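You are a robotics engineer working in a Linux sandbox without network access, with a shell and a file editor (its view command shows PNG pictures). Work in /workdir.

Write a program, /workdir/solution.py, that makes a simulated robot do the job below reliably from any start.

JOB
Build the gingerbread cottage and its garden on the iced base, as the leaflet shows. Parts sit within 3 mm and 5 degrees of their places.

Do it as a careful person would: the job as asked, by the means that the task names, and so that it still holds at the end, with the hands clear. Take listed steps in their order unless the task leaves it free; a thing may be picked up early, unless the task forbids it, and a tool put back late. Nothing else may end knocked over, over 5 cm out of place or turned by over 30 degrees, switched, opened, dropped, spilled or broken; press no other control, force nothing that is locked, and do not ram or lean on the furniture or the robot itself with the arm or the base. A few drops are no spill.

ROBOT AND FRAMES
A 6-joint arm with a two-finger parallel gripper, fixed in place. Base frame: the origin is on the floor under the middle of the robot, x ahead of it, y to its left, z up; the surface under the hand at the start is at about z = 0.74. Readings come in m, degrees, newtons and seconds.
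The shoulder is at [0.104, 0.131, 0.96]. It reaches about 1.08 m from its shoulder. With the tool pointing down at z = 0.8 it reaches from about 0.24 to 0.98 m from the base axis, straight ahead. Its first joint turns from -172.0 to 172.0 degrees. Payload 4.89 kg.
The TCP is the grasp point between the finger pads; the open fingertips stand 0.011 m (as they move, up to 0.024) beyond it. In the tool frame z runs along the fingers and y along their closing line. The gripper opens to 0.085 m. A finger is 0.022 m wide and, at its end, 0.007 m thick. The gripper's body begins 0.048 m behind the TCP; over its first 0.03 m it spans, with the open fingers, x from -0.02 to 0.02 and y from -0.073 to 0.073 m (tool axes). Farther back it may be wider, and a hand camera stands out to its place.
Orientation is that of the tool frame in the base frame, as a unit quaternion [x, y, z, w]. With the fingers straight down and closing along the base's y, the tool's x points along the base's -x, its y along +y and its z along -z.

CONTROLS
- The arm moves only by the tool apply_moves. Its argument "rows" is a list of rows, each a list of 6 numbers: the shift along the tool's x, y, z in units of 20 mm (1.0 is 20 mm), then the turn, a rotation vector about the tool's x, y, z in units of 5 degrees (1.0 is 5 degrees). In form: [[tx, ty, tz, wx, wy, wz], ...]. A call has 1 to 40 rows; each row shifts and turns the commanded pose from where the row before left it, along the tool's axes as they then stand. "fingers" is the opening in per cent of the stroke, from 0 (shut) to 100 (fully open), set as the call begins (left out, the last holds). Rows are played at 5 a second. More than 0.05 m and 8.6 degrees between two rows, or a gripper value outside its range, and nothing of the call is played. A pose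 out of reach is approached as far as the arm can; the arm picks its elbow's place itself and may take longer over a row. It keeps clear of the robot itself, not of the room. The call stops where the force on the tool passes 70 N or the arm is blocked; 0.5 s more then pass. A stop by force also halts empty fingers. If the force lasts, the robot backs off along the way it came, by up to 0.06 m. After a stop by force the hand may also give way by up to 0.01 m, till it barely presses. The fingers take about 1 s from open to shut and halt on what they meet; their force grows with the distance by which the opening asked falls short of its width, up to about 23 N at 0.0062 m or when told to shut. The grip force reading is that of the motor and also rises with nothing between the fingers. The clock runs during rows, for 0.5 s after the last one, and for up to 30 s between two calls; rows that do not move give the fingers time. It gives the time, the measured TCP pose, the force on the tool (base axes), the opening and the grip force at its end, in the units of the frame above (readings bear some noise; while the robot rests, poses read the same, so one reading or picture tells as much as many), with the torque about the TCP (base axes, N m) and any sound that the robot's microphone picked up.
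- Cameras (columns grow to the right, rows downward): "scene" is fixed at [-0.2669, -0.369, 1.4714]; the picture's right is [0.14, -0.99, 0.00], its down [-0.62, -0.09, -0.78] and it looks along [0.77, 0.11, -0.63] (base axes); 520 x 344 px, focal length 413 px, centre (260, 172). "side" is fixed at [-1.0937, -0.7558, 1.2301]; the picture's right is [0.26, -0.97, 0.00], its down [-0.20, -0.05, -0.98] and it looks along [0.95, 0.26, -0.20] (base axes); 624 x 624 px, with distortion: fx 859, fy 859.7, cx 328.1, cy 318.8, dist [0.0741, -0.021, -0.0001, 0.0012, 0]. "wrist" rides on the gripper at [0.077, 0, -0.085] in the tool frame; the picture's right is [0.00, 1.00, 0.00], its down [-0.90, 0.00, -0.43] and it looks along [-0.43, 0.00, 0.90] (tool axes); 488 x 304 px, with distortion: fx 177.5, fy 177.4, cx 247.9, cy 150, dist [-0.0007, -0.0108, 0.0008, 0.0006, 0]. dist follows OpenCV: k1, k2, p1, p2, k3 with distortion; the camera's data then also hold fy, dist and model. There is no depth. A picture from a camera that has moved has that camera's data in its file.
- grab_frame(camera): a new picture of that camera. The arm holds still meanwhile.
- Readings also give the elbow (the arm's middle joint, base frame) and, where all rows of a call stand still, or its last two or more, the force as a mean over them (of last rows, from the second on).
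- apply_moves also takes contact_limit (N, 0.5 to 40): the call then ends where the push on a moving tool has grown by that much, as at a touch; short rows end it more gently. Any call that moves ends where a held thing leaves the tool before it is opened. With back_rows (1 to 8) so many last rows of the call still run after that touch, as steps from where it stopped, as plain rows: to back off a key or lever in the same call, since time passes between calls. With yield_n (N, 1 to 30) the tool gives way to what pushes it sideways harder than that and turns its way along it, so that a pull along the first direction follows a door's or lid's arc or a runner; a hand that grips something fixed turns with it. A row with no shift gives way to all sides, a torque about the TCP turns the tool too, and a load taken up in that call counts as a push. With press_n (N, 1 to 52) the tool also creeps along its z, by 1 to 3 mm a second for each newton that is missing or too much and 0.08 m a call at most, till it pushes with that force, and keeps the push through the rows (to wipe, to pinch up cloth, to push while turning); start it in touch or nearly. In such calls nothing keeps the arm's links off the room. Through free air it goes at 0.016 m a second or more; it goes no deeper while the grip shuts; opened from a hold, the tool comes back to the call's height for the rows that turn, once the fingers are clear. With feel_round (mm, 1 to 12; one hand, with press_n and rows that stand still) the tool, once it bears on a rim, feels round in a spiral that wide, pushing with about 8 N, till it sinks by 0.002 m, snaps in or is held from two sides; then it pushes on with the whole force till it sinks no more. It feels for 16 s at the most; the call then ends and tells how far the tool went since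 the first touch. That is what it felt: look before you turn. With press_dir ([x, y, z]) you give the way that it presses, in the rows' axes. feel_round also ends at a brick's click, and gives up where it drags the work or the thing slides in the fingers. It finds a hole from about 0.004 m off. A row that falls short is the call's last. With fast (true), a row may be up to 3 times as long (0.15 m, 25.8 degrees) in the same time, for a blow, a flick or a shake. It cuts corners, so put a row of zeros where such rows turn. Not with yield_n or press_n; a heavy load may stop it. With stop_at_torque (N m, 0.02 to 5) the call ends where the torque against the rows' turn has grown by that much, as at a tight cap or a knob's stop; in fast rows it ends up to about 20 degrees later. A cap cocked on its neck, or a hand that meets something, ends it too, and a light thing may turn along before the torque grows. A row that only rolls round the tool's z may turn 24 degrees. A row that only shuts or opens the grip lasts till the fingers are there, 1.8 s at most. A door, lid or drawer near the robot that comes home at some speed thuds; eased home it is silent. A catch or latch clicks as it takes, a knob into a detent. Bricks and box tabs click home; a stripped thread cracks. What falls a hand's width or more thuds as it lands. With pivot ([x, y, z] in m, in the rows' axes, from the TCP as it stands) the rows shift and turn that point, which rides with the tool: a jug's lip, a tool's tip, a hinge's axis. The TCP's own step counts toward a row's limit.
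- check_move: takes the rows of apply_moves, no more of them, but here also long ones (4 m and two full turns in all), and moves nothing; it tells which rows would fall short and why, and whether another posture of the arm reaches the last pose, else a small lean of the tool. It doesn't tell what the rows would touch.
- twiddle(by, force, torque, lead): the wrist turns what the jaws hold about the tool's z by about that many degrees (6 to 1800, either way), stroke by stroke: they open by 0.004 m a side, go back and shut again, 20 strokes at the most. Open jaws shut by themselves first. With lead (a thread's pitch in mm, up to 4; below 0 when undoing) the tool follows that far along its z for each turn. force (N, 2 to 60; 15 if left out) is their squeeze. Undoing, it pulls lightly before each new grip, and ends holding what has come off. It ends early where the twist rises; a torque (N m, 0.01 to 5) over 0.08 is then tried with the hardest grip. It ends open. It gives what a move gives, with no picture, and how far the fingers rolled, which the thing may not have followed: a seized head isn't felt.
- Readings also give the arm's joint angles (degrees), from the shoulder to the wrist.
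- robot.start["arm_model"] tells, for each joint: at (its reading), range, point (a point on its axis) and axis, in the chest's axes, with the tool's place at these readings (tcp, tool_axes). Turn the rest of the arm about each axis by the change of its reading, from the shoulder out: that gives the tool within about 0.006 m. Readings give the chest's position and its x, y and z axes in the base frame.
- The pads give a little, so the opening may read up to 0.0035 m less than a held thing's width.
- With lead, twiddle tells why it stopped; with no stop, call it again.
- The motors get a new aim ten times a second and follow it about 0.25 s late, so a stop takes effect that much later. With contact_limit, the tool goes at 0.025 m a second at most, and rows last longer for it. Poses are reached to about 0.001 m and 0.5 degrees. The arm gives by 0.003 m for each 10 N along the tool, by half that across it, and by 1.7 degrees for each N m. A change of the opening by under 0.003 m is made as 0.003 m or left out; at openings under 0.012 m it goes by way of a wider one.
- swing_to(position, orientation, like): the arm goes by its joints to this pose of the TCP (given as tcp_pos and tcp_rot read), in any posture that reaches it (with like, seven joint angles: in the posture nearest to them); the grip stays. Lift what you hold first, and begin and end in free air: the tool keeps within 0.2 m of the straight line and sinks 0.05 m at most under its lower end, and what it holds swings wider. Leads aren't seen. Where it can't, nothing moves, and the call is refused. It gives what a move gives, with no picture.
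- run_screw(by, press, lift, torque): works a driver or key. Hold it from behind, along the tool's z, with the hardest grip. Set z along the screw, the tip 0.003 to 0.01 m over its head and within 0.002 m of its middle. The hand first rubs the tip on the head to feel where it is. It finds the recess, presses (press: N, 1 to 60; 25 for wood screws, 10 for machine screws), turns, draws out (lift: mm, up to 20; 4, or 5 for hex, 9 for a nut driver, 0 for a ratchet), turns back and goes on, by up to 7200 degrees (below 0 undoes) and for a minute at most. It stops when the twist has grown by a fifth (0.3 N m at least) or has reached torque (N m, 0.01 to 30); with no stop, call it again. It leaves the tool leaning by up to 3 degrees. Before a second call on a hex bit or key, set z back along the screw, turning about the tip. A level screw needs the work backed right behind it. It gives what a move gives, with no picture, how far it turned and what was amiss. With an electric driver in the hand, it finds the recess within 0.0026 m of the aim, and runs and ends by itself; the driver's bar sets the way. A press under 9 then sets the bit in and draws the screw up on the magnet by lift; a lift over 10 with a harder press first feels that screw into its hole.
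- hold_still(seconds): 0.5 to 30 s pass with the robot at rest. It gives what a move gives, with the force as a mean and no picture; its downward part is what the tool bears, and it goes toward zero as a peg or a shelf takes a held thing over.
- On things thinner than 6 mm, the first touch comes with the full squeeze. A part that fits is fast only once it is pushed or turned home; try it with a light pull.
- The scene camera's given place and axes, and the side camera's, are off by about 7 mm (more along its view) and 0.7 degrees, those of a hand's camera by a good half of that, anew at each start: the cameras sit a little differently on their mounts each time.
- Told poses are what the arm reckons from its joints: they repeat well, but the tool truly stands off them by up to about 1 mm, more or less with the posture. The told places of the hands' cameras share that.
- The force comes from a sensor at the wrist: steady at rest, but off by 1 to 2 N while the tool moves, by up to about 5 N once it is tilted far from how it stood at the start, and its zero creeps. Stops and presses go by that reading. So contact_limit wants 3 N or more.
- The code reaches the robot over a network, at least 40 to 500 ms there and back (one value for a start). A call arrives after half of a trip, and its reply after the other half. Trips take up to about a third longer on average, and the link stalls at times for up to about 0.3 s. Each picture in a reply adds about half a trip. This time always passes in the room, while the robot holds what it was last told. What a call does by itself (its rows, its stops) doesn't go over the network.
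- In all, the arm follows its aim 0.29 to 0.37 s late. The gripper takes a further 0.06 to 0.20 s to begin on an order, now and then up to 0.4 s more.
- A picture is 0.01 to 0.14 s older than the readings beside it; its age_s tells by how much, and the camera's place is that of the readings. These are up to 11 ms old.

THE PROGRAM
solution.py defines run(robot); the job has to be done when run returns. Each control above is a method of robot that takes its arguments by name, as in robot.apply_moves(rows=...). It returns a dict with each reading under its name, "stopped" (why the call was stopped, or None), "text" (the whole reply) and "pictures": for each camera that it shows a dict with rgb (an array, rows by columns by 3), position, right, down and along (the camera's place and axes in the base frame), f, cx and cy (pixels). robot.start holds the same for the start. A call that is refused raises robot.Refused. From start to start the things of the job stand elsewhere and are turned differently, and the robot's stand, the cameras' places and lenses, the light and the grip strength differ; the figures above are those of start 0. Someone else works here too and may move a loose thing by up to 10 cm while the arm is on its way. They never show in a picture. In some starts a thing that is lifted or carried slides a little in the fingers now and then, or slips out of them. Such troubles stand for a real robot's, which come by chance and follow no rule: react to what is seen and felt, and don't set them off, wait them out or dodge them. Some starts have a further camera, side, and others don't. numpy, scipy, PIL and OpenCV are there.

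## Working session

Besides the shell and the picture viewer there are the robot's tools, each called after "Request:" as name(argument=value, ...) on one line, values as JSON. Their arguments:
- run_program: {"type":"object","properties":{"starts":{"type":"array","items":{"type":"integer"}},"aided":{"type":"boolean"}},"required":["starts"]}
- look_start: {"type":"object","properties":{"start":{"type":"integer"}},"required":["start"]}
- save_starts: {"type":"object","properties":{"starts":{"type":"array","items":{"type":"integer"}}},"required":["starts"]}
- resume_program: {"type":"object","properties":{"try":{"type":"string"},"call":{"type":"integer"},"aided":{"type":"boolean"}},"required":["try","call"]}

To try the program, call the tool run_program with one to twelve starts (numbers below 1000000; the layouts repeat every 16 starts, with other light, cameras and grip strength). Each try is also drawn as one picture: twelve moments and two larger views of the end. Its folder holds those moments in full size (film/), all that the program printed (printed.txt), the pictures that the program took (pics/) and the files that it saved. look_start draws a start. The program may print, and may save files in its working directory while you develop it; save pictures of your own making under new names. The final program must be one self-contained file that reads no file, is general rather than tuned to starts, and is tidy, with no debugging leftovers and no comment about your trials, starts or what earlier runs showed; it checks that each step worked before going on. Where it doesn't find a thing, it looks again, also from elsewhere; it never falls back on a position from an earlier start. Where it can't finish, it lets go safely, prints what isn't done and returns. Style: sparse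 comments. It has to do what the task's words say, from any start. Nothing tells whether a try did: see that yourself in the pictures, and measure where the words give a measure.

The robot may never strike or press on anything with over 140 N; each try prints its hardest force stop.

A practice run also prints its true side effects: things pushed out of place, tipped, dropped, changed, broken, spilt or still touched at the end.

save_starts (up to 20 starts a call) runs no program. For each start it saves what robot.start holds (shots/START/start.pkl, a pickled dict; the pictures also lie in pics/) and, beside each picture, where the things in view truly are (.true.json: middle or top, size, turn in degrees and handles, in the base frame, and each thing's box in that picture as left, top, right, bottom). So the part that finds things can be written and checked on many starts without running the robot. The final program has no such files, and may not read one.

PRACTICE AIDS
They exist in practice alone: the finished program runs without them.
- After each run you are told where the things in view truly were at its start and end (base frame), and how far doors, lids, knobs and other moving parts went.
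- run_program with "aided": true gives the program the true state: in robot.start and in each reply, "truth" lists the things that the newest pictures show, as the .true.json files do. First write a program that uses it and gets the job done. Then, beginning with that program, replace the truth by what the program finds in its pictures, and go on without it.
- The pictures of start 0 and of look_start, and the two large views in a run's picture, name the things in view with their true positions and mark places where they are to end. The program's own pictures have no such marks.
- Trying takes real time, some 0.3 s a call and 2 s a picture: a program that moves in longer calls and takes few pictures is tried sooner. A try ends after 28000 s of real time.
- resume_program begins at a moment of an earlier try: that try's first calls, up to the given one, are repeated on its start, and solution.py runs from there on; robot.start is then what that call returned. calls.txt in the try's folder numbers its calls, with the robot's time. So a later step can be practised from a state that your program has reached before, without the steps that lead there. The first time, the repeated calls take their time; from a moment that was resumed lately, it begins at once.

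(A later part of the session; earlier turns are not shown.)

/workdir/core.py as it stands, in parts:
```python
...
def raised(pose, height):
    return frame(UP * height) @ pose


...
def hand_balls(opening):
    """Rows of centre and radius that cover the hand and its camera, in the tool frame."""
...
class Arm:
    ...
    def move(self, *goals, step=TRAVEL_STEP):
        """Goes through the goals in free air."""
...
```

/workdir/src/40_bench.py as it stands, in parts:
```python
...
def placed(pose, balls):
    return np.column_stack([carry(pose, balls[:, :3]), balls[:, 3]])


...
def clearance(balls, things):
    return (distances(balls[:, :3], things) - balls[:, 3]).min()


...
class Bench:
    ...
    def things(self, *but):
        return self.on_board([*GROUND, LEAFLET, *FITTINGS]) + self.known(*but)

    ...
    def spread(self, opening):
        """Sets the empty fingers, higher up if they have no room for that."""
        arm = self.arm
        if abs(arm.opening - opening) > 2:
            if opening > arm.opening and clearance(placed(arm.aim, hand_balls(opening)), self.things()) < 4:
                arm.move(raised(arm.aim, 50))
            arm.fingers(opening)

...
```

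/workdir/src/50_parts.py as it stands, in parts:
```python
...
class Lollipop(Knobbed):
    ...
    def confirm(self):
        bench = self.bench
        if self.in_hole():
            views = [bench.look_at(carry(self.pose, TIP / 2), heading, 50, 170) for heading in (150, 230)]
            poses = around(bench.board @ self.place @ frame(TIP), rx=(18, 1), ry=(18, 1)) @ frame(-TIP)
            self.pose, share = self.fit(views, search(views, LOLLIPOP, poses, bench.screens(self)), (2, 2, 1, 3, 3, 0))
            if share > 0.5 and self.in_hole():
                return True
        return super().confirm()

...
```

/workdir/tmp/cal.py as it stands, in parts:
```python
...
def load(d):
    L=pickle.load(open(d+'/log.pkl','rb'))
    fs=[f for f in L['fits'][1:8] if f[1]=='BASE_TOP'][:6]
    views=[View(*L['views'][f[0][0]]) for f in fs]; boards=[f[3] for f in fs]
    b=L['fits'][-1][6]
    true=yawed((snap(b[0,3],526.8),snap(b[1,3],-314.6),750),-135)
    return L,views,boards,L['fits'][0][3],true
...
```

```bash
cd /workdir && python3 tmp/ev.py 055; for d in runs/055_*; do echo "## $d"; grep -E "mount|!!|^[a-z ]+: |Stopped|built" $d/printed.txt | cut -c1-200; done
```

```text
055_start65 door 1.1 loll 2.0/2 notc 0.5 poin 0.9 roofL 1.8 roofR 0.9 stic 1.3 wallL 0.6 wallR 0.1 wind 1.1
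055_start67 door 0.5 loll 1.0/0 notc 0.7 poin 0.4 roofL 0.7 roofR 1.1 stic 1.6 wallL 1.0 wallR 0.3 wind 1.2
055_start68 door 1.0 loll 0.5/0 notc 0.4 poin 0.4 roofL 0.8 roofR 1.1 stic 1.7 wallL 1.0 wallR 0.8 wind 0.6
055_start70 door 0.8 loll 2.1/2 notc 0.3 poin 0.3 roofL 1.1 roofR 1.3 stic 1.7 wallL 0.8 wallR 1.2 wind 1.2
055_start72 door 0.3 loll 1.3/0 notc 0.5 poin 0.5 roofL 0.6 roofR 0.4 stic 1.1 wallL 0.7 wallR 0.6 wind 0.6
055_start74 door 1.1 loll 2.0/2 notc 0.8 poin 0.8 roofL 1.3 roofR 1.1 stic 1.9 wallL 0.9 wallR 0.6 wind 1.0
055_start75 door 0.4 loll 0.4/0 notc 1.0 poin 0.7 roofL 0.9 roofR 0.6 stic 1.4 wallL 0.6 wallR 0.8 wind 0.9
055_start76 door 0.7 loll 1.0/1 notc 1.1 poin 0.9 roofL 0.3 roofR 1.1 stic 0.6 wallL 0.5 wallR 0.7 wind 1.4
door [-0.3 -0.   0. ] [0.6 0.4 0. ]
loll [ 0.1 -0.4 -0.3] [0.9 1.  0. ]
notc [-0.4  0.1  0. ] [0.4 0.5 0. ]
poin [-0.2  0.2  0. ] [0.5 0.3 0. ]
roofL [-0.6  0.  -0. ] [0.5 0.7 0. ]
roofR [-0.4  0.2 -0. ] [0.7 0.5 0. ]
stic [-0.6 -0.2 -0.5] [1.  0.6 0. ]
wallL [-0.1  0.   0. ] [0.5 0.6 0. ]
wallR [-0.2  0.1  0. ] [0.5 0.5 0. ]
wind [-0.6  0.3  0. ] [0.5 0.6 0. ]
## runs/055_start65
  mount [6.7, -0.2, -3.2] [-0.1, 0.3, 0.1] board [456.0, -456.3, 749.7] [-0.0, -0.0, -135.2] tint [0.99 1.   0.95]
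  !! t=384.4 ['stopped in row 7: the held thing left the tool; the commanded pose is now the measured one']
right roof: it slipped out of the fingers
The cottage and its garden are built.
## runs/055_start67
  mount [-1.9, -0.1, -0.6] [-0.2, -0.1, 0.1] board [562.4, -278.7, 748.5] [-0.0, -0.0, -135.0] tint [0.97 1.   1.  ]
The cottage and its garden are built.
## runs/055_start68
  mount [3.2, -3.0, 4.0] [0.1, 0.1, -0.1] board [597.2, -314.3, 748.8] [-0.0, -0.0, -135.1] tint [0.96 1.   1.02]
  !! t=661.7 ['stopped in row 3: the held thing left the tool; the commanded pose is now the measured one']
lollipop: the arm was stopped: stopped in row 3: the held thing left the tool; the commanded pose is now the measured one
The cottage and its garden are built.
## runs/055_start70
  mount [3.1, -1.0, 3.5] [-0.0, 0.0, -0.1] board [527.1, -385.3, 748.8] [-0.0, -0.0, -135.0] tint [1.05 1.   0.96]
The cottage and its garden are built.
## runs/055_start72
  mount [5.4, -0.0, 2.2] [0.1, -0.3, -0.3] board [492.7, -419.9, 749.1] [-0.0, -0.0, -134.9] tint [1.02 1.   0.98]
The cottage and its garden are built.
## runs/055_start74
  mount [-4.4, -0.5, 4.5] [-0.3, -0.1, -0.2] board [597.4, -385.2, 749.4] [-0.0, -0.0, -135.0] tint [1.01 1.   0.96]
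  !! t=305.2 ['stopped in row 6: the held thing left the tool; the commanded pose is now the measured one']
left roof: it slipped out of the fingers
The cottage and its garden are built.
## runs/055_start75
  mount [-1.1, 0.3, 5.0] [0.1, 0.0, 0.0] board [561.4, -351.4, 749.8] [-0.0, -0.0, -134.9] tint [1.01 1.   1.01]
  !! t=286.4 ['stopped in row 6: the held thing left the tool; the commanded pose is now the measured one']
left roof: it slipped out of the fingers
The cottage and its garden are built.
## runs/055_start76
  mount [-0.6, -1.1, 1.1] [-0.1, -0.1, 0.2] board [456.5, -385.4, 749.4] [-0.0, -0.0, -134.9] tint [1.02 1.   1.01]
The cottage and its garden are built.
```

```bash
cd /workdir && grep -n -A60 "== fetch lollipop" runs/055_start68/printed.txt | cut -c1-220 | head -90; tail -45 runs/055_start68/calls.txt | cut -c1-200
```

```text
172:== fetch lollipop t=537 cpu 20 call 249
173-  grip Grip w 28.5 [-17.9, -3.6, 6.4] [-135.7, -15.5, -107.5] tilt 12
174-  fit#64 BALL v[62] 0.79 by [-0.5, -0.8, -0.0] [0.0, 0.0, 0.0] at [-354.8, -3.0, 14.7] [-114.2, 3.9, 135.5]
175-  feel left 0.00 [-0.4 -0.2 -0. ]  [0.1 0.5 1. ] w 35.7 g 0.1
176-  grasped w 28.7 g 9.7 held [-1.9, -0.4, 19.1] [135.6, 15.8, 107.6]
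177-== put lollipop t=554 cpu 22 call 256
178-== put_aside lollipop t=554 cpu 22 call 256
179-  rest at [-173.5, 50.6, 14.3] [54.6, 66.3, -64.6]
180-  feel left 4.09 [-0.1 -1.  -4. ] stop [0.1 0.  0.3] w 28.7 g 9.6
181-== confirm lollipop t=566 cpu 22 call 261
182-== confirm lollipop t=566 cpu 22 call 261
183-  fit#65 BALL v[63, 64] 0.84 by [0.0, 0.4, 0.1] [0.0, 0.0, 0.0] at [-173.2, 50.2, 14.4] [0.0, 0.0, 135.1]
184-  fit#66 LOLLIPOP v[63, 64] 0.82 by [-0.0, -0.0, 0.0] [-0.8, -0.2, 0.0] at [-173.2, 50.2, 14.4] [55.7, 66.4, -65.7]
185:== fetch lollipop t=574 cpu 23 call 265
186-  grip Grip w 28.5 [-15.2, 0.1, 4.5] [134.5, 6.3, 114.4] tilt 0
187-  fit#67 BALL v[65] 0.96 by [0.3, -0.7, 0.0] [-0.0, 0.0, 0.0] at [-173.9, 50.0, 14.1] [55.7, 66.4, -65.7]
188-  feel left 0.00 [0.1 0.1 0.4]  [0.2 0.  0.1] w 42.3 g 0.0
189-  grasped w 27.5 g 8.7 held [-2.4, 0.3, 15.3] [-134.7, -6.7, -114.4]
190-== put lollipop t=588 cpu 25 call 271
191-== put_aside lollipop t=588 cpu 25 call 271
192-  rest at [-186.5, 50.8, 14.3] [65.8, 60.3, -77.5]
193-  feel left 3.77 [-0.1 -0.5 -3.8] stop [0.1 0.1 0.4] w 27.5 g 9.0
194-== confirm lollipop t=597 cpu 26 call 276
195-== confirm lollipop t=597 cpu 26 call 276
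196-  fit#68 BALL v[66, 67] 0.95 by [0.1, 0.5, -0.1] [0.0, 0.0, 0.0] at [-186.0, 51.1, 14.7] [0.0, 0.0, 135.1]
197-  fit#69 LOLLIPOP v[66, 67] 0.95 by [-0.2, -0.0, 0.0] [-1.2, 1.5, 0.0] at [-186.0, 51.1, 14.9] [66.3, 60.3, -77.9]
198:== fetch lollipop t=603 cpu 26 call 280
199-  grip Grip w 28.5 [-10.3, -1.7, 12.0] [5.1, 146.6, 11.3] tilt 48
200-  fit#70 BALL v[68] 1.00 by [-0.4, 0.0, -0.1] [0.0, 0.0, 0.0] at [-185.9, 51.2, 15.3] [66.3, 60.3, -77.9]
201-  feel left 0.00 [-0.3 -0.  -0.6]  [-0.6 -0.5 -0.7] w 42.9 g 0.1
202-  grasped w 28.1 g 7.5 held [-2.4, 0.9, 16.2] [-5.0, -146.8, -11.2]
203-== put lollipop t=619 cpu 27 call 286
204-  feel left 8.43 [-4.7  2.1 -6.7] stop [ 0.5  0.9 -0.3] w 28.1 g 7.8
205-  T v69 true-est [-0.6  0.4  0.5] tilt 1
206-  fit#71 BASE_TOP v[69] 0.83 by [-0.2, -0.2, 0.4] [0.0, 0.0, -0.1] at [-0.2, -0.2, 0.4] [0.0, 0.0, -0.1]
207-  feel left 3.61 [-2.1  0.6 -2.9] stop [0.3 0.6 0.1] w 28.1 g 7.0
208-== confirm lollipop t=651 cpu 29 call 298
209-  fit#72 LOLLIPOP v[70, 71] 0.84 by [0.7, 0.6, 0.7] [-0.3, 0.9, 0.0] at [85.0, 61.8, 73.9] [-8.3, 2.9, -0.1]
210-== straighten lollipop t=658 cpu 30 call 302
211-  !! t=661.7 ['stopped in row 3: the held thing left the tool; the commanded pose is now the measured one']
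212-lollipop: the arm was stopped: stopped in row 3: the held thing left the tool; the commanded pose is now the measured one
213-  feel left 0.00 [-0.3 -0.   0.1]  [ 0.4  0.7 -0.3] w 42.9 g 0.1
214-  feel left 0.00 [-0.4  0.1  0.2]  [ 0.3  0.4 -0.7] w 42.9 g 0.0
215-== confirm left roof t=669 cpu 30 call 307
216-  fit#73 ROOF v[72] 0.63 by [-0.0, 0.4, 0.0] [-0.0, -0.0, 0.1] at [-57.4, 3.6, 108.6] [68.8, -0.1, -166.2]
217-  fit#74 BASE_TOP v[72] 0.99 by [-0.4, -0.6, -0.0] [0.0, 0.0, 0.0] at [-0.4, -0.6, -0.0] [0.0, 0.0, 0.0]
218-== confirm right roof t=675 cpu 30 call 309
219-  fit#75 ROOF v[73] 0.67 by [1.1, 0.1, 0.0] [0.1, -0.0, -0.1] at [-1.0, 5.1, 107.1] [0.0, 45.0, -0.1]
220-  fit#76 BASE_TOP v[73] 0.95 by [0.6, 0.1, -0.2] [0.0, 0.0, 0.0] at [0.6, 0.1, -0.2] [0.0, 0.0, 0.0]
221-== confirm candy stick t=680 cpu 31 call 311
222-  fit#77 STICK v[74] 0.80 by [-0.1, -0.2, -0.2] [0.0, 0.0, 0.0] at [-29.3, 4.9, 143.1] [-0.0, 0.1, 0.1]
223-== confirm lollipop t=685 cpu 31 call 313
224-  fit#78 LOLLIPOP v[75, 76] 0.84 by [0.7, -0.5, 0.7] [0.5, 1.4, -0.0] at [91.9, 61.9, 73.2] [-8.5, 9.3, -0.1]
225-== straighten lollipop t=694 cpu 31 call 317
226-  fit#79 BASE_TOP v[77] 0.96 by [-0.2, 0.3, 0.0] [0.0, 0.0, -0.0] at [-0.2, 0.3, 0.0] [0.0, 0.0, -0.0]
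227-  feel left 0.00 [-0.1  0.5 -0.6]  [0.1 0.  0.2] w 15.7 g 0.2
228-== confirm lollipop t=711 cpu 31 call 324
229-  fit#80 LOLLIPOP v[78, 79] 0.93 by [-0.3, 0.0, 0.4] [-0.5, 0.4, -0.0] at [81.7, 52.0, 74.4] [-0.5, 0.4, -0.0]
230-== confirm left roof t=718 cpu 31 call 328
231-  fit#81 ROOF v[80] 0.81 by [1.1, 0.1, -0.0] [-0.0, 0.0, 0.1] at [-58.2, 3.9, 107.8] [68.9, -0.1, -166.2]
232-  fit#82 BASE_TOP v[80] 0.99 by [-0.3, -0.3, 0.0] [0.0, 0.0, 0.1] at [-0.3, -0.3, 0.0] [0.0, 0.0, 0.1]
233-== confirm right roof t=735 cpu 32 call 330
234-  fit#83 ROOF v[81] 0.70 by [0.4, 0.2, 0.1] [0.1, -0.0, 0.0] at [-0.8, 5.2, 106.9] [0.1, 45.0, 0.0]
235-  fit#84 BASE_TOP v[81] 0.93 by [0.3, 0.1, -0.1] [0.0, 0.0, 0.0] at [0.3, 0.1, -0.1] [0.0, 0.0, 0.0]
236-== confirm candy stick t=740 cpu 32 call 332
237-  fit#85 STICK v[82] 0.82 by [0.4, 0.2, -0.2] [0.0, -0.0, -0.1] at [-28.9, 5.1, 142.9] [-0.0, 0.1, -0.0]
238-== confirm lollipop t=744 cpu 33 call 334
239-  fit#86 LOLLIPOP v[83, 84] 0.95 by [-0.1, 0.1, 0.8] [-0.5, 0.2, 0.0] at [81.9, 52.1, 74.8] [-0.5, 0.2, 0.0]
240-The cottage and its garden are built.
241-                                                                                                                                                                                                                        
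242-END t=755 cpu 33 views 85 not done: []
296 647.1 s apply_moves
297 648.7 s apply_moves
298 651.2 s apply_moves
299 653.5 s apply_moves
300 653.8 s grab_frame
301 657.7 s apply_moves
302 657.9 s grab_frame
303 660.5 s apply_moves
304 661.7 s apply_moves
305 663.4 s apply_moves
306 665.7 s apply_moves
307 668.8 s apply_moves
308 675.3 s apply_moves
309 675.5 s grab_frame
310 680.0 s apply_moves
311 680.2 s grab_frame
312 684.6 s apply_moves
313 684.9 s grab_frame
314 690.2 s apply_moves
315 690.5 s grab_frame
316 694.4 s apply_moves
317 694.6 s grab_frame
318 696.6 s apply_moves
319 698.9 s apply_moves
320 699.2 s grab_frame
321 702.5 s apply_moves
322 706.8 s apply_moves
323 709.0 s apply_moves
324 711.1 s apply_moves
325 714.6 s apply_moves
326 714.9 s grab_frame
327 718.3 s apply_moves
328 718.5 s grab_frame
329 727.6 s hold_still
330 734.8 s apply_moves
331 735.1 s grab_frame
332 739.5 s apply_moves
333 739.8 s grab_frame
334 744.1 s apply_moves
335 744.4 s grab_frame
336 748.9 s apply_moves
337 749.3 s grab_frame
338 752.7 s apply_moves
339 753.0 s grab_frame
340 755.0 s apply_moves
```

```bash
cd /workdir && python3 - <<'EOF'
import pickle,numpy as np
L=pickle.load(open('runs/055_start68/log.pkl','rb'))
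for c in L['calls']:
    if 645<c['clock']<700: print(c['clock'],c['tcp_pos'],c['gripper_width'],c['gripper_force'],c['wrist_force'],c['stopped'])
EOF
grep -l "the arm was stopped: stopped in row.*held thing" runs/*/printed.txt
```

```text
647.1 [0.5673, -0.4152, 0.8352] 0.0281 7.0 [0.3, 0.6, 0.1] stopped in row 7: the force on the tool changed by as much as was asked; the commanded pose now lies on the row's line, as far along as the tool got
648.7 [0.5674, -0.4152, 0.8352] 0.0432 0.0 [0.7, 0.7, -0.4] None
651.2 [0.5475, -0.4329, 0.8763] 0.0432 0.1 [0.2, 0.7, -0.6] None
653.5 [0.5624, -0.412, 0.8574] 0.0432 0.0 [-0.5, 0.7, -0.3] None
657.7 [0.5766, -0.4218, 0.8575] 0.0432 0.1 [0.4, 0.4, 0.1] None
660.5 [0.5767, -0.4223, 0.8576] 0.0145 2.1 [0.6, -0.1, 2.6] None
661.7 [0.5773, -0.4233, 0.8892] 0.0168 0.0 [0.4, 0.3, -0.1] stopped in row 3: the held thing left the tool; the commanded pose is now the measured one
663.4 [0.5772, -0.4233, 0.889] 0.0429 0.1 [0.4, 0.6, -0.3] None
665.7 [0.578, -0.4302, 0.9183] 0.0429 0.1 [0.4, 0.7, -0.3] None
668.8 [0.5779, -0.4301, 0.9682] 0.0429 0.0 [0.3, 0.4, -0.7] None
675.3 [0.6435, -0.2598, 0.9505] 0.0429 0.0 [0.1, -0.1, 0.3] None
680.0 [0.5846, -0.3178, 0.9507] 0.0429 0.1 [0.1, 0.7, -0.1] None
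684.6 [0.6215, -0.3009, 0.961] 0.0429 0.2 [-0.1, 0.1, -0.4] None
690.2 [0.5652, -0.4169, 0.8577] 0.0429 0.1 [0.2, 0.3, 0.5] None
694.4 [0.5788, -0.4264, 0.8571] 0.0429 0.1 [0.3, 0.4, 0.1] None
696.6 [0.5789, -0.4263, 0.8579] 0.0159 0.9 [-1.0, 0.8, 2.2] None
698.9 [0.5756, -0.4498, 0.8694] 0.0157 0.1 [0.3, 0.5, 0.2] None
runs/016_start0/printed.txt
runs/018_start6/printed.txt
runs/027_start7/printed.txt
runs/041_start28/printed.txt
runs/052_start64/printed.txt
runs/055_start68/printed.txt
```

```bash
cd /workdir && for f in runs/027_start7 runs/041_start28 runs/052_start64; do echo "## $f"; grep -B6 -A2 "the arm was stopped: stopped in row.*held thing" $f/printed.txt | cut -c1-200; done
python3 - <<'EOF'
import pickle,glob,numpy as np
# calls in which the empty fingers met something while being set
for d in sorted(glob.glob('runs/05[0245]_start*')):
    L=pickle.load(open(d+'/log.pkl','rb')); C=L['calls']
    for a,b in zip(C,C[1:]):
        if abs(a['gripper_width']-b['gripper_width'])>0.003 and np.linalg.norm(np.array(a['tcp_pos'])-b['tcp_pos'])<0.003 and 0.5<b['gripper_force'] and abs(b['gripper_width']-0.0155)<0.002: print(d,b['clock'],a['gripper_width'],b['gripper_width'],b['gripper_force'],b['wrist_force'])
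EOF
```

```text
## runs/027_start7
    arm.move(raised(arm.aim, 35))
    ~~~~~~~~^^^^^^^^^^^^^^^^^^^^^
  File "solution.py", line 1498, in g
    r = f(self, *a, **k)
  File "solution.py", line 698, in move
    raise Trouble('the arm was stopped: ' + self.stopped)
<run_path>.Trouble: the arm was stopped: stopped in row 3: the held thing left the tool; the commanded pose is now the measured one


## runs/041_start28
  fit#117 BASE_TOP v[105] 0.98 by [-0.0, -0.7, 0.0] [0.0, 0.0, 0.0] at [-0.0, -0.7, 0.0] [0.0, 0.0, 0.0]
  feel left 2.57 [-2.  -0.8 -1.6] stop [0.2 0.8 3.2] w 27.7 g 8.6
== confirm lollipop t=1092 cpu 60 call 463
  fit#118 LOLLIPOP v[106, 107] 0.91 by [0.6, 0.4, 0.8] [-2.3, 0.5, 0.0] at [93.1, 57.1, 73.7] [-6.3, 9.5, 0.2]
== straighten lollipop t=1099 cpu 61 call 467
  !! t=1102.4 ['stopped in row 3: the held thing left the tool; the commanded pose is now the measured one']
lollipop: the arm was stopped: stopped in row 3: the held thing left the tool; the commanded pose is now the measured one
  feel left 0.00 [-0.5  0.1  0.6]  [-0.5  0.1 -1.5] w 42.9 g 0.1
  feel left 0.00 [-0.1  0.4  0.2]  [-0.3  0.2 -1.4] w 42.9 g 0.0
## runs/052_start64
  fit#79 BASE_TOP v[79] 0.81 by [-0.8, -0.1, 0.5] [0.0, 0.0, -0.0] at [-0.8, -0.1, 0.5] [0.0, 0.0, -0.0]
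  feel left 3.68 [-2.1  1.5 -2.7] stop [ 0.1  0.1 -0.4] w 28.0 g 7.8
== confirm lollipop t=756 cpu 30 call 357
  fit#80 LOLLIPOP v[80, 81] 0.80 by [1.1, -0.2, 0.8] [0.8, 1.3, 0.0] at [91.2, 55.3, 74.1] [-2.2, 8.3, -0.1]
== straighten lollipop t=762 cpu 31 call 361
  !! t=765.8 ['stopped in row 3: the held thing left the tool; the commanded pose is now the measured one']
lollipop: the arm was stopped: stopped in row 3: the held thing left the tool; the commanded pose is now the measured one
  feel left 0.00 [-0.1  0.2 -0.2]  [ 0.3 -0.6 -0.4] w 43.1 g 0.1
  feel left 0.00 [-0.9 -0.  -0.3]  [-0.1 -1.  -1.4] w 43.1 g 0.1
runs/052_start64 764.5 0.0431 0.0151 1.9 [0.1, -1.1, 2.2]
runs/052_start64 800.0 0.0431 0.0148 1.5 [-0.3, -1.4, 3.3]
runs/054_start72 567.9 0.0432 0.0144 1.6 [0.2, -1.7, 1.7]
runs/054_start74 750.4 0.0429 0.016 0.6 [-0.6, -0.4, 0.6]
runs/055_start68 660.5 0.0432 0.0145 2.1 [0.6, -0.1, 2.6]
runs/055_start68 696.6 0.0429 0.0159 0.9 [-1.0, 0.8, 2.2]
runs/055_start70 705.6 0.042 0.0164 2.3 [-0.2, -1.3, 2.4]
```

```bash
cd /workdir && python3 - <<'EOF'
p='src/40_bench.py'
s=open(p).read()
old='''            if opening > arm.opening and clearance(placed(arm.aim, hand_balls(opening)), self.things()) < 4:
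                arm.move(raised(arm.aim, 50))
'''
new='''            swept = np.vstack([hand_balls(between) for between in np.linspace(arm.opening, opening, 6)[1:]])
            if clearance(placed(arm.aim, swept), self.things()) < 5:
                arm.move(raised(arm.aim, 50))
'''
assert old in s
s=s.replace(old,new)
open(p,'w').write(s)
EOF
./build.sh; python3 - <<'EOF'
import pickle,glob,numpy as np
# any other finger moves with a force, where nothing was to be gripped
for d in sorted(glob.glob('runs/05[0245]_start*')):
    L=pickle.load(open(d+'/log.pkl','rb')); C=L['calls']
    for a,b in zip(C,C[1:]):
        if abs(a['gripper_width']-b['gripper_width'])>0.003 and np.linalg.norm(np.array(a['tcp_pos'])-b['tcp_pos'])<0.003 and np.linalg.norm(np.array(b['wrist_force'])-a['wrist_force'])>2.5: print(d,b['clock'],a['gripper_width'],b['gripper_width'],b['gripper_force'],a['wrist_force'],b['wrist_force'])
EOF
```

```text
runs/052_start64 602.1 0.0067 0.0221 0.1 [0.1, -0.4, 2.3] [0.6, -0.6, -0.4]
runs/052_start64 764.5 0.0431 0.0151 1.9 [-0.1, -0.9, -0.6] [0.1, -1.1, 2.2]
runs/052_start64 800.0 0.0431 0.0148 1.5 [-0.3, -0.6, 0.0] [-0.3, -1.4, 3.3]
runs/052_start67 96.2 0.0137 0.0073 21.3 [-0.1, 0.2, 0.7] [-2.6, 2.1, 1.2]
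runs/052_start67 158.2 0.014 0.0073 21.3 [-0.2, 0.4, 1.0] [-3.1, 2.2, 1.5]
runs/052_start73 825.4 0.0429 0.0285 9.7 [-1.0, -0.7, 0.9] [0.4, -1.1, 4.5]
runs/052_start78 678.3 0.0428 0.0288 8.0 [0.4, 0.0, -0.4] [0.6, 1.1, 2.2]
runs/052_start79 121.7 0.0068 0.0221 0.0 [-0.2, -1.0, 3.7] [-0.4, -0.9, 0.5]
runs/054_start212 265.3 0.0059 0.0218 0.1 [-0.4, 0.8, 4.0] [0.1, 0.8, 0.3]
runs/054_start212 602.3 0.0425 0.0156 0.2 [0.9, -0.1, -0.7] [0.8, -0.1, 2.1]
runs/054_start233 407.2 0.012 0.0264 0.1 [-0.1, 0.9, 2.4] [0.3, 0.1, -0.1]
runs/054_start65 427.2 0.0392 0.0184 9.7 [-0.8, -1.5, 0.4] [-0.9, -0.9, 3.0]
runs/054_start68 106.4 0.0133 0.0067 28.7 [-0.1, 0.0, -0.3] [-2.5, 0.9, -0.1]
runs/054_start68 154.8 0.0139 0.0067 30.0 [0.1, 0.1, 0.1] [-1.9, 1.7, 0.1]
runs/054_start68 561.5 0.0357 0.0284 9.4 [-1.0, 0.8, 3.9] [0.3, 0.2, 0.5]
runs/054_start69 133.8 0.0068 0.0212 0.1 [-0.4, 0.8, 3.6] [-0.1, 0.0, -0.1]
runs/054_start69 589.4 0.0428 0.0288 6.9 [0.4, -0.2, -0.6] [-0.7, -0.3, 2.1]
runs/054_start70 728.6 0.0423 0.0152 0.5 [0.5, -1.0, 0.6] [0.0, -1.2, 3.5]
runs/054_start75 86.1 0.014 0.0077 16.7 [0.9, -0.2, 0.0] [2.8, -2.7, 0.4]
runs/054_start76 175.2 0.0141 0.0073 8.7 [-0.2, 0.1, 0.3] [-1.6, 2.4, 1.1]
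runs/054_start76 177.2 0.0073 0.0132 0.0 [-1.6, 2.4, 1.1] [-0.3, 0.0, 0.5]
runs/054_start76 179.3 0.0132 0.0068 13.9 [-0.3, 0.0, 0.5] [-2.1, 2.7, 1.1]
runs/055_start67 305.5 0.0389 0.0185 9.1 [-0.5, 0.7, 0.9] [-0.8, 1.2, 4.4]
runs/055_start68 660.5 0.0432 0.0145 2.1 [0.4, 0.4, 0.1] [0.6, -0.1, 2.6]
runs/055_start68 696.6 0.0429 0.0159 0.9 [0.3, 0.4, 0.1] [-1.0, 0.8, 2.2]
runs/055_start72 250.8 0.0067 0.0211 0.2 [0.2, 0.7, 3.1] [0.5, -0.3, -0.1]
```

```bash
cd /workdir && sed -i 's/heading, 50, 170) for heading in (150, 230)/heading, 50, 188) for heading in (150, 230)/' src/50_parts.py && grep -n "heading, 50, 188" src/50_parts.py && ./build.sh
```

```text
558:            views = [bench.look_at(carry(self.pose, TIP / 2), heading, 50, 188) for heading in (150, 230)]
```

Request:
run_program(starts=[68,70,64,72,212,78,73,69], aided=true)

```text
start 68: the program ran to its end; ended at 720 s after 326 calls; force stops 0; side effects: none; picture: runs/056_start68/film.png
truly, at the start (base frame, m): gingerbread wall middle [0.739, -0.032, 0.783], turned -135.0 degrees; gingerbread wall middle [0.788, -0.081, 0.783], turned -135.0 degrees; door gable middle [0.841, -0.134, 0.809], turned -135.0 degrees; window gable middle [0.887, -0.18, 0.809], turned -135.0 degrees; gingerbread roof middle [0.364, -0.421, 0.763], turned -45.0 degrees; gingerbread roof middle [0.435, -0.491, 0.763], turned -45.0 degrees; striped candy stick middle [0.318, -0.537, 0.77], turned -135.0 degrees; notched tree biscuit middle [0.513, -0.548, 0.791], turned -135.0 degrees; pointed tree biscuit middle [0.442, -0.619, 0.802], turned -135.0 degrees; orange lollipop middle [0.827, -0.078, 0.76], turned -46.0 degrees; iced cottage base middle [0.598, -0.315, 0.759], turned -135.0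 degrees; grey biscuit board middle [0.598, -0.315, 0.755], turned -135.0 degrees
truly, at the end (base frame, m): gingerbread wall middle [0.651, -0.267, 0.791], turned 135.0 degrees; gingerbread wall middle [0.592, -0.326, 0.791], turned 135.0 degrees; door gable middle [0.594, -0.268, 0.827], turned -135.0 degrees; window gable middle [0.651, -0.325, 0.827], turned -135.0 degrees; gingerbread roof middle [0.649, -0.271, 0.867], turned 45.0 degrees; gingerbread roof middle [0.596, -0.324, 0.867], turned -135.0 degrees; striped candy stick middle [0.622, -0.296, 0.892], turned -135.0 degrees; notched tree biscuit middle [0.518, -0.344, 0.799], turned -135.0 degrees; pointed tree biscuit middle [0.518, -0.345, 0.81], turned 135.0 degrees; orange lollipop middle [0.577, -0.409, 0.798], turned -45.0 degrees; iced cottage base middle [0.597, -0.315, 0.759], turned -135.0 degrees; grey biscuit board middle [0.597, -0.315, 0.755], turned -135.0 degrees; cottage leaflet middle [0.95, -0.44, 0.873], turned -116.0 degrees
                                                                                                                                                                                                                                                                                                                                                                                                                                                                                                                                                                                                                                                                                                                                                                                                                                                                                                                                                                                                                                                                                                                                                                                                                                                                                                                                                                                                                        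                                                                                                                                                                                                                                                                                                                                                                                                                                                                                                                                                                                                                                                                                                                                                                                                                                                                                                                                                                                                                                                                                                                                    
END t=720 cpu 35 views 82 not done: []

start 70: the program ran to its end; ended at 745 s after 338 calls; force stops 0; side effects: none; picture: runs/056_start70/film.png
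truly, at the start (base frame, m): gingerbread wall middle [0.668, -0.103, 0.783], turned -135.0 degrees; gingerbread wall middle [0.718, -0.152, 0.783], turned -135.0 degrees; door gable middle [0.767, -0.202, 0.809], turned -135.0 degrees; window gable middle [0.817, -0.251, 0.809], turned -135.0 degrees; gingerbread roof middle [0.279, -0.473, 0.763], turned 107.0 degrees; gingerbread roof middle [0.188, -0.631, 0.763], turned -134.0 degrees; striped candy stick middle [0.247, -0.608, 0.77], turned -135.0 degrees; notched tree biscuit middle [0.442, -0.619, 0.791], turned -135.0 degrees; pointed tree biscuit middle [0.371, -0.689, 0.802], turned -135.0 degrees; orange lollipop middle [0.687, -0.418, 0.758], turned -102.0 degrees; iced cottage base middle [0.527, -0.385, 0.759], turned -135.0 degrees; grey biscuit board middle [0.527, -0.385, 0.755], turned -135.0 degrees
truly, at the end (base frame, m): gingerbread wall middle [0.582, -0.338, 0.791], turned 135.0 degrees; gingerbread wall middle [0.523, -0.397, 0.791], turned 135.0 degrees; door gable middle [0.524, -0.339, 0.827], turned -135.0 degrees; window gable middle [0.581, -0.396, 0.827], turned -135.0 degrees; gingerbread roof middle [0.579, -0.341, 0.867], turned -135.0 degrees; gingerbread roof middle [0.526, -0.394, 0.867], turned -135.0 degrees; striped candy stick middle [0.552, -0.366, 0.892], turned -135.0 degrees; notched tree biscuit middle [0.447, -0.415, 0.799], turned -135.0 degrees; pointed tree biscuit middle [0.447, -0.416, 0.81], turned 135.0 degrees; orange lollipop middle [0.505, -0.48, 0.798], turned 120.0 degrees; iced cottage base middle [0.527, -0.385, 0.759], turned -135.0 degrees; grey biscuit board middle [0.527, -0.385, 0.755], turned -135.0 degrees
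                                                                                                                                                                                                                                                                                                                                                                                                                                                                                                                                                                                                                                                                                                                                                                                                                                                                                                                                                                                                                                                                                                                                                                                                                                                                                                                                                                                                                                                                                                                                                                                                                                                                                                                                                                                                                                                                                                                                                                                                                                                                                                                                                                                                                                                                                                                                                                                                                                                                                                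                                                            
END t=745 cpu 27 views 88 not done: []

start 64: the program ran to its end; ended at 658 s after 301 calls; force stops 0; side effects: none; picture: runs/056_start64/film.png
truly, at the start (base frame, m): gingerbread wall middle [0.668, -0.032, 0.783], turned -135.0 degrees; gingerbread wall middle [0.718, -0.081, 0.783], turned -135.0 degrees; door gable middle [0.767, -0.131, 0.809], turned -135.0 degrees; window gable middle [0.817, -0.18, 0.809], turned -135.0 degrees; gingerbread roof middle [0.293, -0.421, 0.763], turned -45.0 degrees; gingerbread roof middle [0.364, -0.491, 0.763], turned -45.0 degrees; striped candy stick middle [0.247, -0.537, 0.77], turned -135.0 degrees; notched tree biscuit middle [0.442, -0.548, 0.791], turned -135.0 degrees; pointed tree biscuit middle [0.371, -0.619, 0.802], turned -135.0 degrees; orange lollipop middle [0.761, -0.284, 0.754], turned 11.0 degrees
truly, at the end (base frame, m): gingerbread wall middle [0.582, -0.267, 0.791], turned 135.0 degrees; gingerbread wall middle [0.522, -0.327, 0.791], turned 135.0 degrees; door gable middle [0.523, -0.269, 0.827], turned -135.0 degrees; window gable middle [0.581, -0.325, 0.827], turned -135.0 degrees; gingerbread roof middle [0.578, -0.27, 0.867], turned 46.0 degrees; gingerbread roof middle [0.525, -0.323, 0.867], turned -134.0 degrees; striped candy stick middle [0.551, -0.297, 0.892], turned -134.0 degrees; notched tree biscuit middle [0.448, -0.345, 0.799], turned -135.0 degrees; pointed tree biscuit middle [0.447, -0.345, 0.81], turned 135.0 degrees; orange lollipop middle [0.506, -0.409, 0.798], turned 25.0 degrees; iced cottage base middle [0.527, -0.315, 0.759], turned -135.0 degrees; grey biscuit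 board middle [0.527, -0.315, 0.755], turned -135.0 degrees; cottage leaflet middle [0.945, -0.389, 0.873], turned -135.0 degrees
                                                                                                                                                                                                                                                                                                                                                                                                                                                                                                                                                                                                                                                                                                                                                                                                                                                                                                                                                                                                                                                                                                                                                                                                                                                                                                                                                                                                                                                                                                                                                                                                                                                                                                                                                                                                                                                                                                                                                                                                                                                                                                                                                                                                                                                                                                                                                              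                                                                                                                                                                                              
END t=658 cpu 33 views 75 not done: []

start 72: the program ran to its end; ended at 626 s after 294 calls; force stops 0; side effects: none; picture: runs/056_start72/film.png
truly, at the start (base frame, m): gingerbread wall middle [0.633, -0.138, 0.783], turned -135.0 degrees; gingerbread wall middle [0.682, -0.187, 0.783], turned -135.0 degrees; door gable middle [0.732, -0.237, 0.809], turned -135.0 degrees; window gable middle [0.781, -0.286, 0.809], turned -135.0 degrees; gingerbread roof middle [0.258, -0.527, 0.763], turned -45.0 degrees; gingerbread roof middle [0.329, -0.598, 0.763], turned -45.0 degrees; striped candy stick middle [0.212, -0.643, 0.77], turned -135.0 degrees; notched tree biscuit middle [0.407, -0.654, 0.791], turned -135.0 degrees; pointed tree biscuit middle [0.336, -0.725, 0.802], turned -135.0 degrees; orange lollipop middle [0.688, -0.359, 0.76], turned 63.0 degrees; iced cottage base middle [0.491, -0.421, 0.759], turned -135.0 degrees; grey biscuit board middle [0.491, -0.421, 0.755], turned -135.0 degrees
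truly, at the end (base frame, m): gingerbread wall middle [0.545, -0.373, 0.791], turned 135.0 degrees; gingerbread wall middle [0.486, -0.433, 0.791], turned 135.0 degrees; door gable middle [0.487, -0.375, 0.827], turned -135.0 degrees; window gable middle [0.544, -0.431, 0.827], turned -135.0 degrees; gingerbread roof middle [0.543, -0.377, 0.867], turned 45.0 degrees; gingerbread roof middle [0.489, -0.429, 0.867], turned -135.0 degrees; striped candy stick middle [0.516, -0.404, 0.892], turned -135.0 degrees; notched tree biscuit middle [0.412, -0.45, 0.799], turned -135.0 degrees; pointed tree biscuit middle [0.411, -0.45, 0.81], turned 135.0 degrees; orange lollipop middle [0.471, -0.514, 0.798], turned -70.0 degrees; iced cottage base middle [0.491, -0.421, 0.759], turned -135.0 degrees; grey biscuit board middle [0.491, -0.421, 0.755], turned -135.0 degrees
                                                                                                                                                                                                                                                                                                                                                                                                                                                                                                                                                                                                                                                                                                                                                                                                                                                                                                                                                                                                                                                                                                                                                                                                                                                                                                                                                                                                                                                                                                                                                                                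                                                                                                                                                                                                                                                                                                                                                                                                                                                                                                                                                                                                                                                                                                                                                                                                                                                                                                                                                                            
END t=626 cpu 27 views 71 not done: []

start 212: the program ran to its end; ended at 756 s after 365 calls; force stops 0; side effects: none; picture: runs/056_start212/film.png
truly, at the start (base frame, m): gingerbread wall middle [0.739, -0.032, 0.783], turned -135.0 degrees; gingerbread wall middle [0.788, -0.081, 0.783], turned -135.0 degrees; door gable middle [0.841, -0.134, 0.809], turned -135.0 degrees; window gable middle [0.887, -0.18, 0.809], turned -135.0 degrees; gingerbread roof middle [0.364, -0.421, 0.763], turned -45.0 degrees; gingerbread roof middle [0.435, -0.491, 0.763], turned -45.0 degrees; striped candy stick middle [0.318, -0.537, 0.77], turned -135.0 degrees; notched tree biscuit middle [0.513, -0.548, 0.791], turned -135.0 degrees; pointed tree biscuit middle [0.442, -0.619, 0.802], turned -135.0 degrees; orange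 lollipop middle [0.827, -0.078, 0.76], turned -46.0 degrees
truly, at the end (base frame, m): gingerbread wall middle [0.652, -0.267, 0.791], turned 135.0 degrees; gingerbread wall middle [0.593, -0.326, 0.791], turned 135.0 degrees; door gable middle [0.595, -0.268, 0.827], turned -135.0 degrees; window gable middle [0.652, -0.325, 0.827], turned -135.0 degrees; gingerbread roof middle [0.649, -0.27, 0.867], turned 45.0 degrees; gingerbread roof middle [0.596, -0.323, 0.867], turned -135.0 degrees; striped candy stick middle [0.622, -0.295, 0.892], turned -135.0 degrees; notched tree biscuit middle [0.518, -0.345, 0.799], turned -135.0 degrees; pointed tree biscuit middle [0.517, -0.345, 0.81], turned 135.0 degrees; orange lollipop middle [0.576, -0.41, 0.798], turned -48.0 degrees; iced cottage base middle [0.597, -0.315, 0.759], turned -135.0 degrees; grey biscuit board middle [0.597, -0.315, 0.755], turned -135.0 degrees; cottage leaflet middle [0.95, -0.44, 0.873], turned -116.0 degrees
                                                                                                                                                                                                                                                                                                                                                                                                                                                                                                                                                                                                                                                                                                                                                                                                                                                                                                                                                                                                                                                                                                                                                                                                                                                                                                                                                                                                                                               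                                                                                                                                                                                                                                                                                                                                                                                                                                                                                                                                                                                                                                                                                                                                                                                                                                                                                                                                                                                                                                                                                                             
END t=756 cpu 36 views 92 not done: []

start 78: the program ran to its end; ended at 824 s after 419 calls; force stops 0; side effects: none; picture: runs/056_start78/film.png
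truly, at the start (base frame, m): gingerbread wall middle [0.704, -0.138, 0.783], turned -135.0 degrees; gingerbread wall middle [0.753, -0.187, 0.783], turned -135.0 degrees; door gable middle [0.803, -0.237, 0.809], turned -135.0 degrees; window gable middle [0.852, -0.286, 0.809], turned -135.0 degrees; gingerbread roof middle [0.329, -0.527, 0.763], turned -45.0 degrees; gingerbread roof middle [0.4, -0.608, 0.763], turned -50.0 degrees; striped candy stick middle [0.283, -0.643, 0.77], turned -135.0 degrees; notched tree biscuit middle [0.477, -0.654, 0.791], turned -135.0 degrees; pointed tree biscuit middle [0.407, -0.725, 0.802], turned -135.0 degrees; orange lollipop middle [0.729, -0.474, 0.754], turned 112.0 degrees
truly, at the end (base frame, m): gingerbread wall middle [0.617, -0.373, 0.791], turned 135.0 degrees; gingerbread wall middle [0.558, -0.433, 0.791], turned -45.0 degrees; door gable middle [0.56, -0.375, 0.827], turned -135.0 degrees; window gable middle [0.617, -0.431, 0.827], turned -135.0 degrees; gingerbread roof middle [0.615, -0.376, 0.867], turned 45.0 degrees; gingerbread roof middle [0.561, -0.429, 0.867], turned -135.0 degrees; striped candy stick middle [0.587, -0.402, 0.892], turned 45.0 degrees; notched tree biscuit middle [0.483, -0.451, 0.799], turned -135.0 degrees; pointed tree biscuit middle [0.483, -0.451, 0.81], turned 136.0 degrees; orange lollipop middle [0.544, -0.517, 0.798], turned 0.0 degrees; iced cottage base middle [0.562, -0.421, 0.759], turned -135.0 degrees; grey biscuit board middle [0.562, -0.421, 0.755], turned -135.0 degrees
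                                                                                                                                                                                                                                                                                                                                                                                                                                                                                                                                                                                                                                                                                                                                                                                                                                                                                                                                                                                                                                                                                                                                                                                                                                                                                                                                                                                                                                                                                                                                                                                                                                                                                                                                                                                                                                                                                                                                                                                                                                                                                                                                                                                                                                                                                                                                                                                                                                                                                                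                                                           
END t=824 cpu 37 views 106 not done: []

start 73: the program ran to its end; ended at 873 s after 360 calls; force stops 0; side effects: none; picture: runs/056_start73/film.png
truly, at the start (base frame, m): gingerbread wall middle [0.704, -0.067, 0.783], turned -135.0 degrees; gingerbread wall middle [0.753, -0.117, 0.783], turned -135.0 degrees; door gable middle [0.803, -0.166, 0.809], turned -135.0 degrees; window gable middle [0.852, -0.216, 0.809], turned -135.0 degrees; gingerbread roof middle [0.329, -0.456, 0.763], turned -45.0 degrees; gingerbread roof middle [0.399, -0.527, 0.763], turned -45.0 degrees; striped candy stick middle [0.283, -0.573, 0.77], turned -135.0 degrees; notched tree biscuit middle [0.477, -0.583, 0.791], turned -135.0 degrees; pointed tree biscuit middle [0.406, -0.654, 0.802], turned -135.0 degrees; orange lollipop middle [0.735, -0.242, 0.76], turned -150.0 degrees; iced cottage base middle [0.562, -0.35, 0.759], turned -135.0 degrees; grey biscuit board middle [0.562, -0.35, 0.755], turned -135.0 degrees
truly, at the end (base frame, m): gingerbread wall middle [0.616, -0.302, 0.791], turned 135.0 degrees; gingerbread wall middle [0.558, -0.362, 0.791], turned 135.0 degrees; door gable middle [0.558, -0.303, 0.827], turned -134.0 degrees; window gable middle [0.616, -0.361, 0.827], turned -135.0 degrees; gingerbread roof middle [0.614, -0.306, 0.867], turned 45.0 degrees; gingerbread roof middle [0.561, -0.359, 0.867], turned -135.0 degrees; striped candy stick middle [0.588, -0.332, 0.892], turned -135.0 degrees; notched tree biscuit middle [0.482, -0.38, 0.799], turned -135.0 degrees; pointed tree biscuit middle [0.482, -0.38, 0.81], turned 135.0 degrees; orange lollipop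 middle [0.541, -0.445, 0.798], turned 150.0 degrees; iced cottage base middle [0.562, -0.35, 0.759], turned -135.0 degrees; grey biscuit board middle [0.562, -0.35, 0.755], turned -135.0 degrees; cottage leaflet middle [0.88, -0.44, 0.873], turned -140.0 degrees
                                                                                                                                                                                                                                                                                                                                                                                                                                                                                                                                                                                                                                                                                                                                                                                                                                                                                                                                                                                                                                                                                                                                                                                                                                                                                                                                                                                                                                                                                                                                                                                                                                                                                                                                                                                                                                                                                                                                                                                                                                                                                                                                                                                                                        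                                                                                                                                                                                                                                                                                                                                    
END t=872 cpu 34 views 86 not done: []

start 69: the program ran to its end; ended at 719 s after 310 calls; force stops 0; side effects: none; picture: runs/056_start69/film.png
truly, at the start (base frame, m): gingerbread wall middle [0.704, -0.138, 0.783], turned -135.0 degrees; gingerbread wall middle [0.753, -0.188, 0.783], turned -135.0 degrees; door gable middle [0.803, -0.237, 0.809], turned -135.0 degrees; window gable middle [0.852, -0.287, 0.809], turned -135.0 degrees; gingerbread roof middle [0.329, -0.527, 0.763], turned -45.0 degrees; gingerbread roof middle [0.399, -0.598, 0.763], turned -45.0 degrees; striped candy stick middle [0.283, -0.644, 0.77], turned -135.0 degrees; notched tree biscuit middle [0.477, -0.654, 0.791], turned -135.0 degrees; pointed tree biscuit middle [0.406, -0.725, 0.802], turned -135.0 degrees; orange lollipop middle [0.546, -0.215, 0.756], turned 75.0 degrees; iced cottage base middle [0.562, -0.421, 0.759], turned -135.0 degrees
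truly, at the end (base frame, m): gingerbread wall middle [0.616, -0.374, 0.791], turned 135.0 degrees; gingerbread wall middle [0.557, -0.433, 0.791], turned 135.0 degrees; door gable middle [0.559, -0.376, 0.827], turned -135.0 degrees; window gable middle [0.615, -0.432, 0.827], turned -135.0 degrees; gingerbread roof middle [0.613, -0.378, 0.867], turned 45.0 degrees; gingerbread roof middle [0.56, -0.43, 0.867], turned -135.0 degrees; striped candy stick middle [0.587, -0.404, 0.892], turned -135.0 degrees; notched tree biscuit middle [0.482, -0.451, 0.799], turned -135.0 degrees; pointed tree biscuit middle [0.482, -0.451, 0.81], turned 135.0 degrees; orange lollipop middle [0.541, -0.515, 0.798], turned 107.0 degrees; iced cottage base middle [0.562, -0.421, 0.759], turned -135.0 degrees; grey biscuit board middle [0.562, -0.421, 0.755], turned -135.0 degrees
                                                                                                                                                                                                                                                                                                                                                                                                                                                                                                                                                                                                                                                                                                                                                                                                                                                                                                                                                                                                                                                                                                                                                                                                                                                                                                                                                                                                                                                                                                                                                                                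                                                                                                                                                                                                                                                                                                                                                                                                                                                                                                                                                                                                                                                                                                                                                                                                                                                                                                                                                                            
END t=719 cpu 24 views 76 not done: []
```

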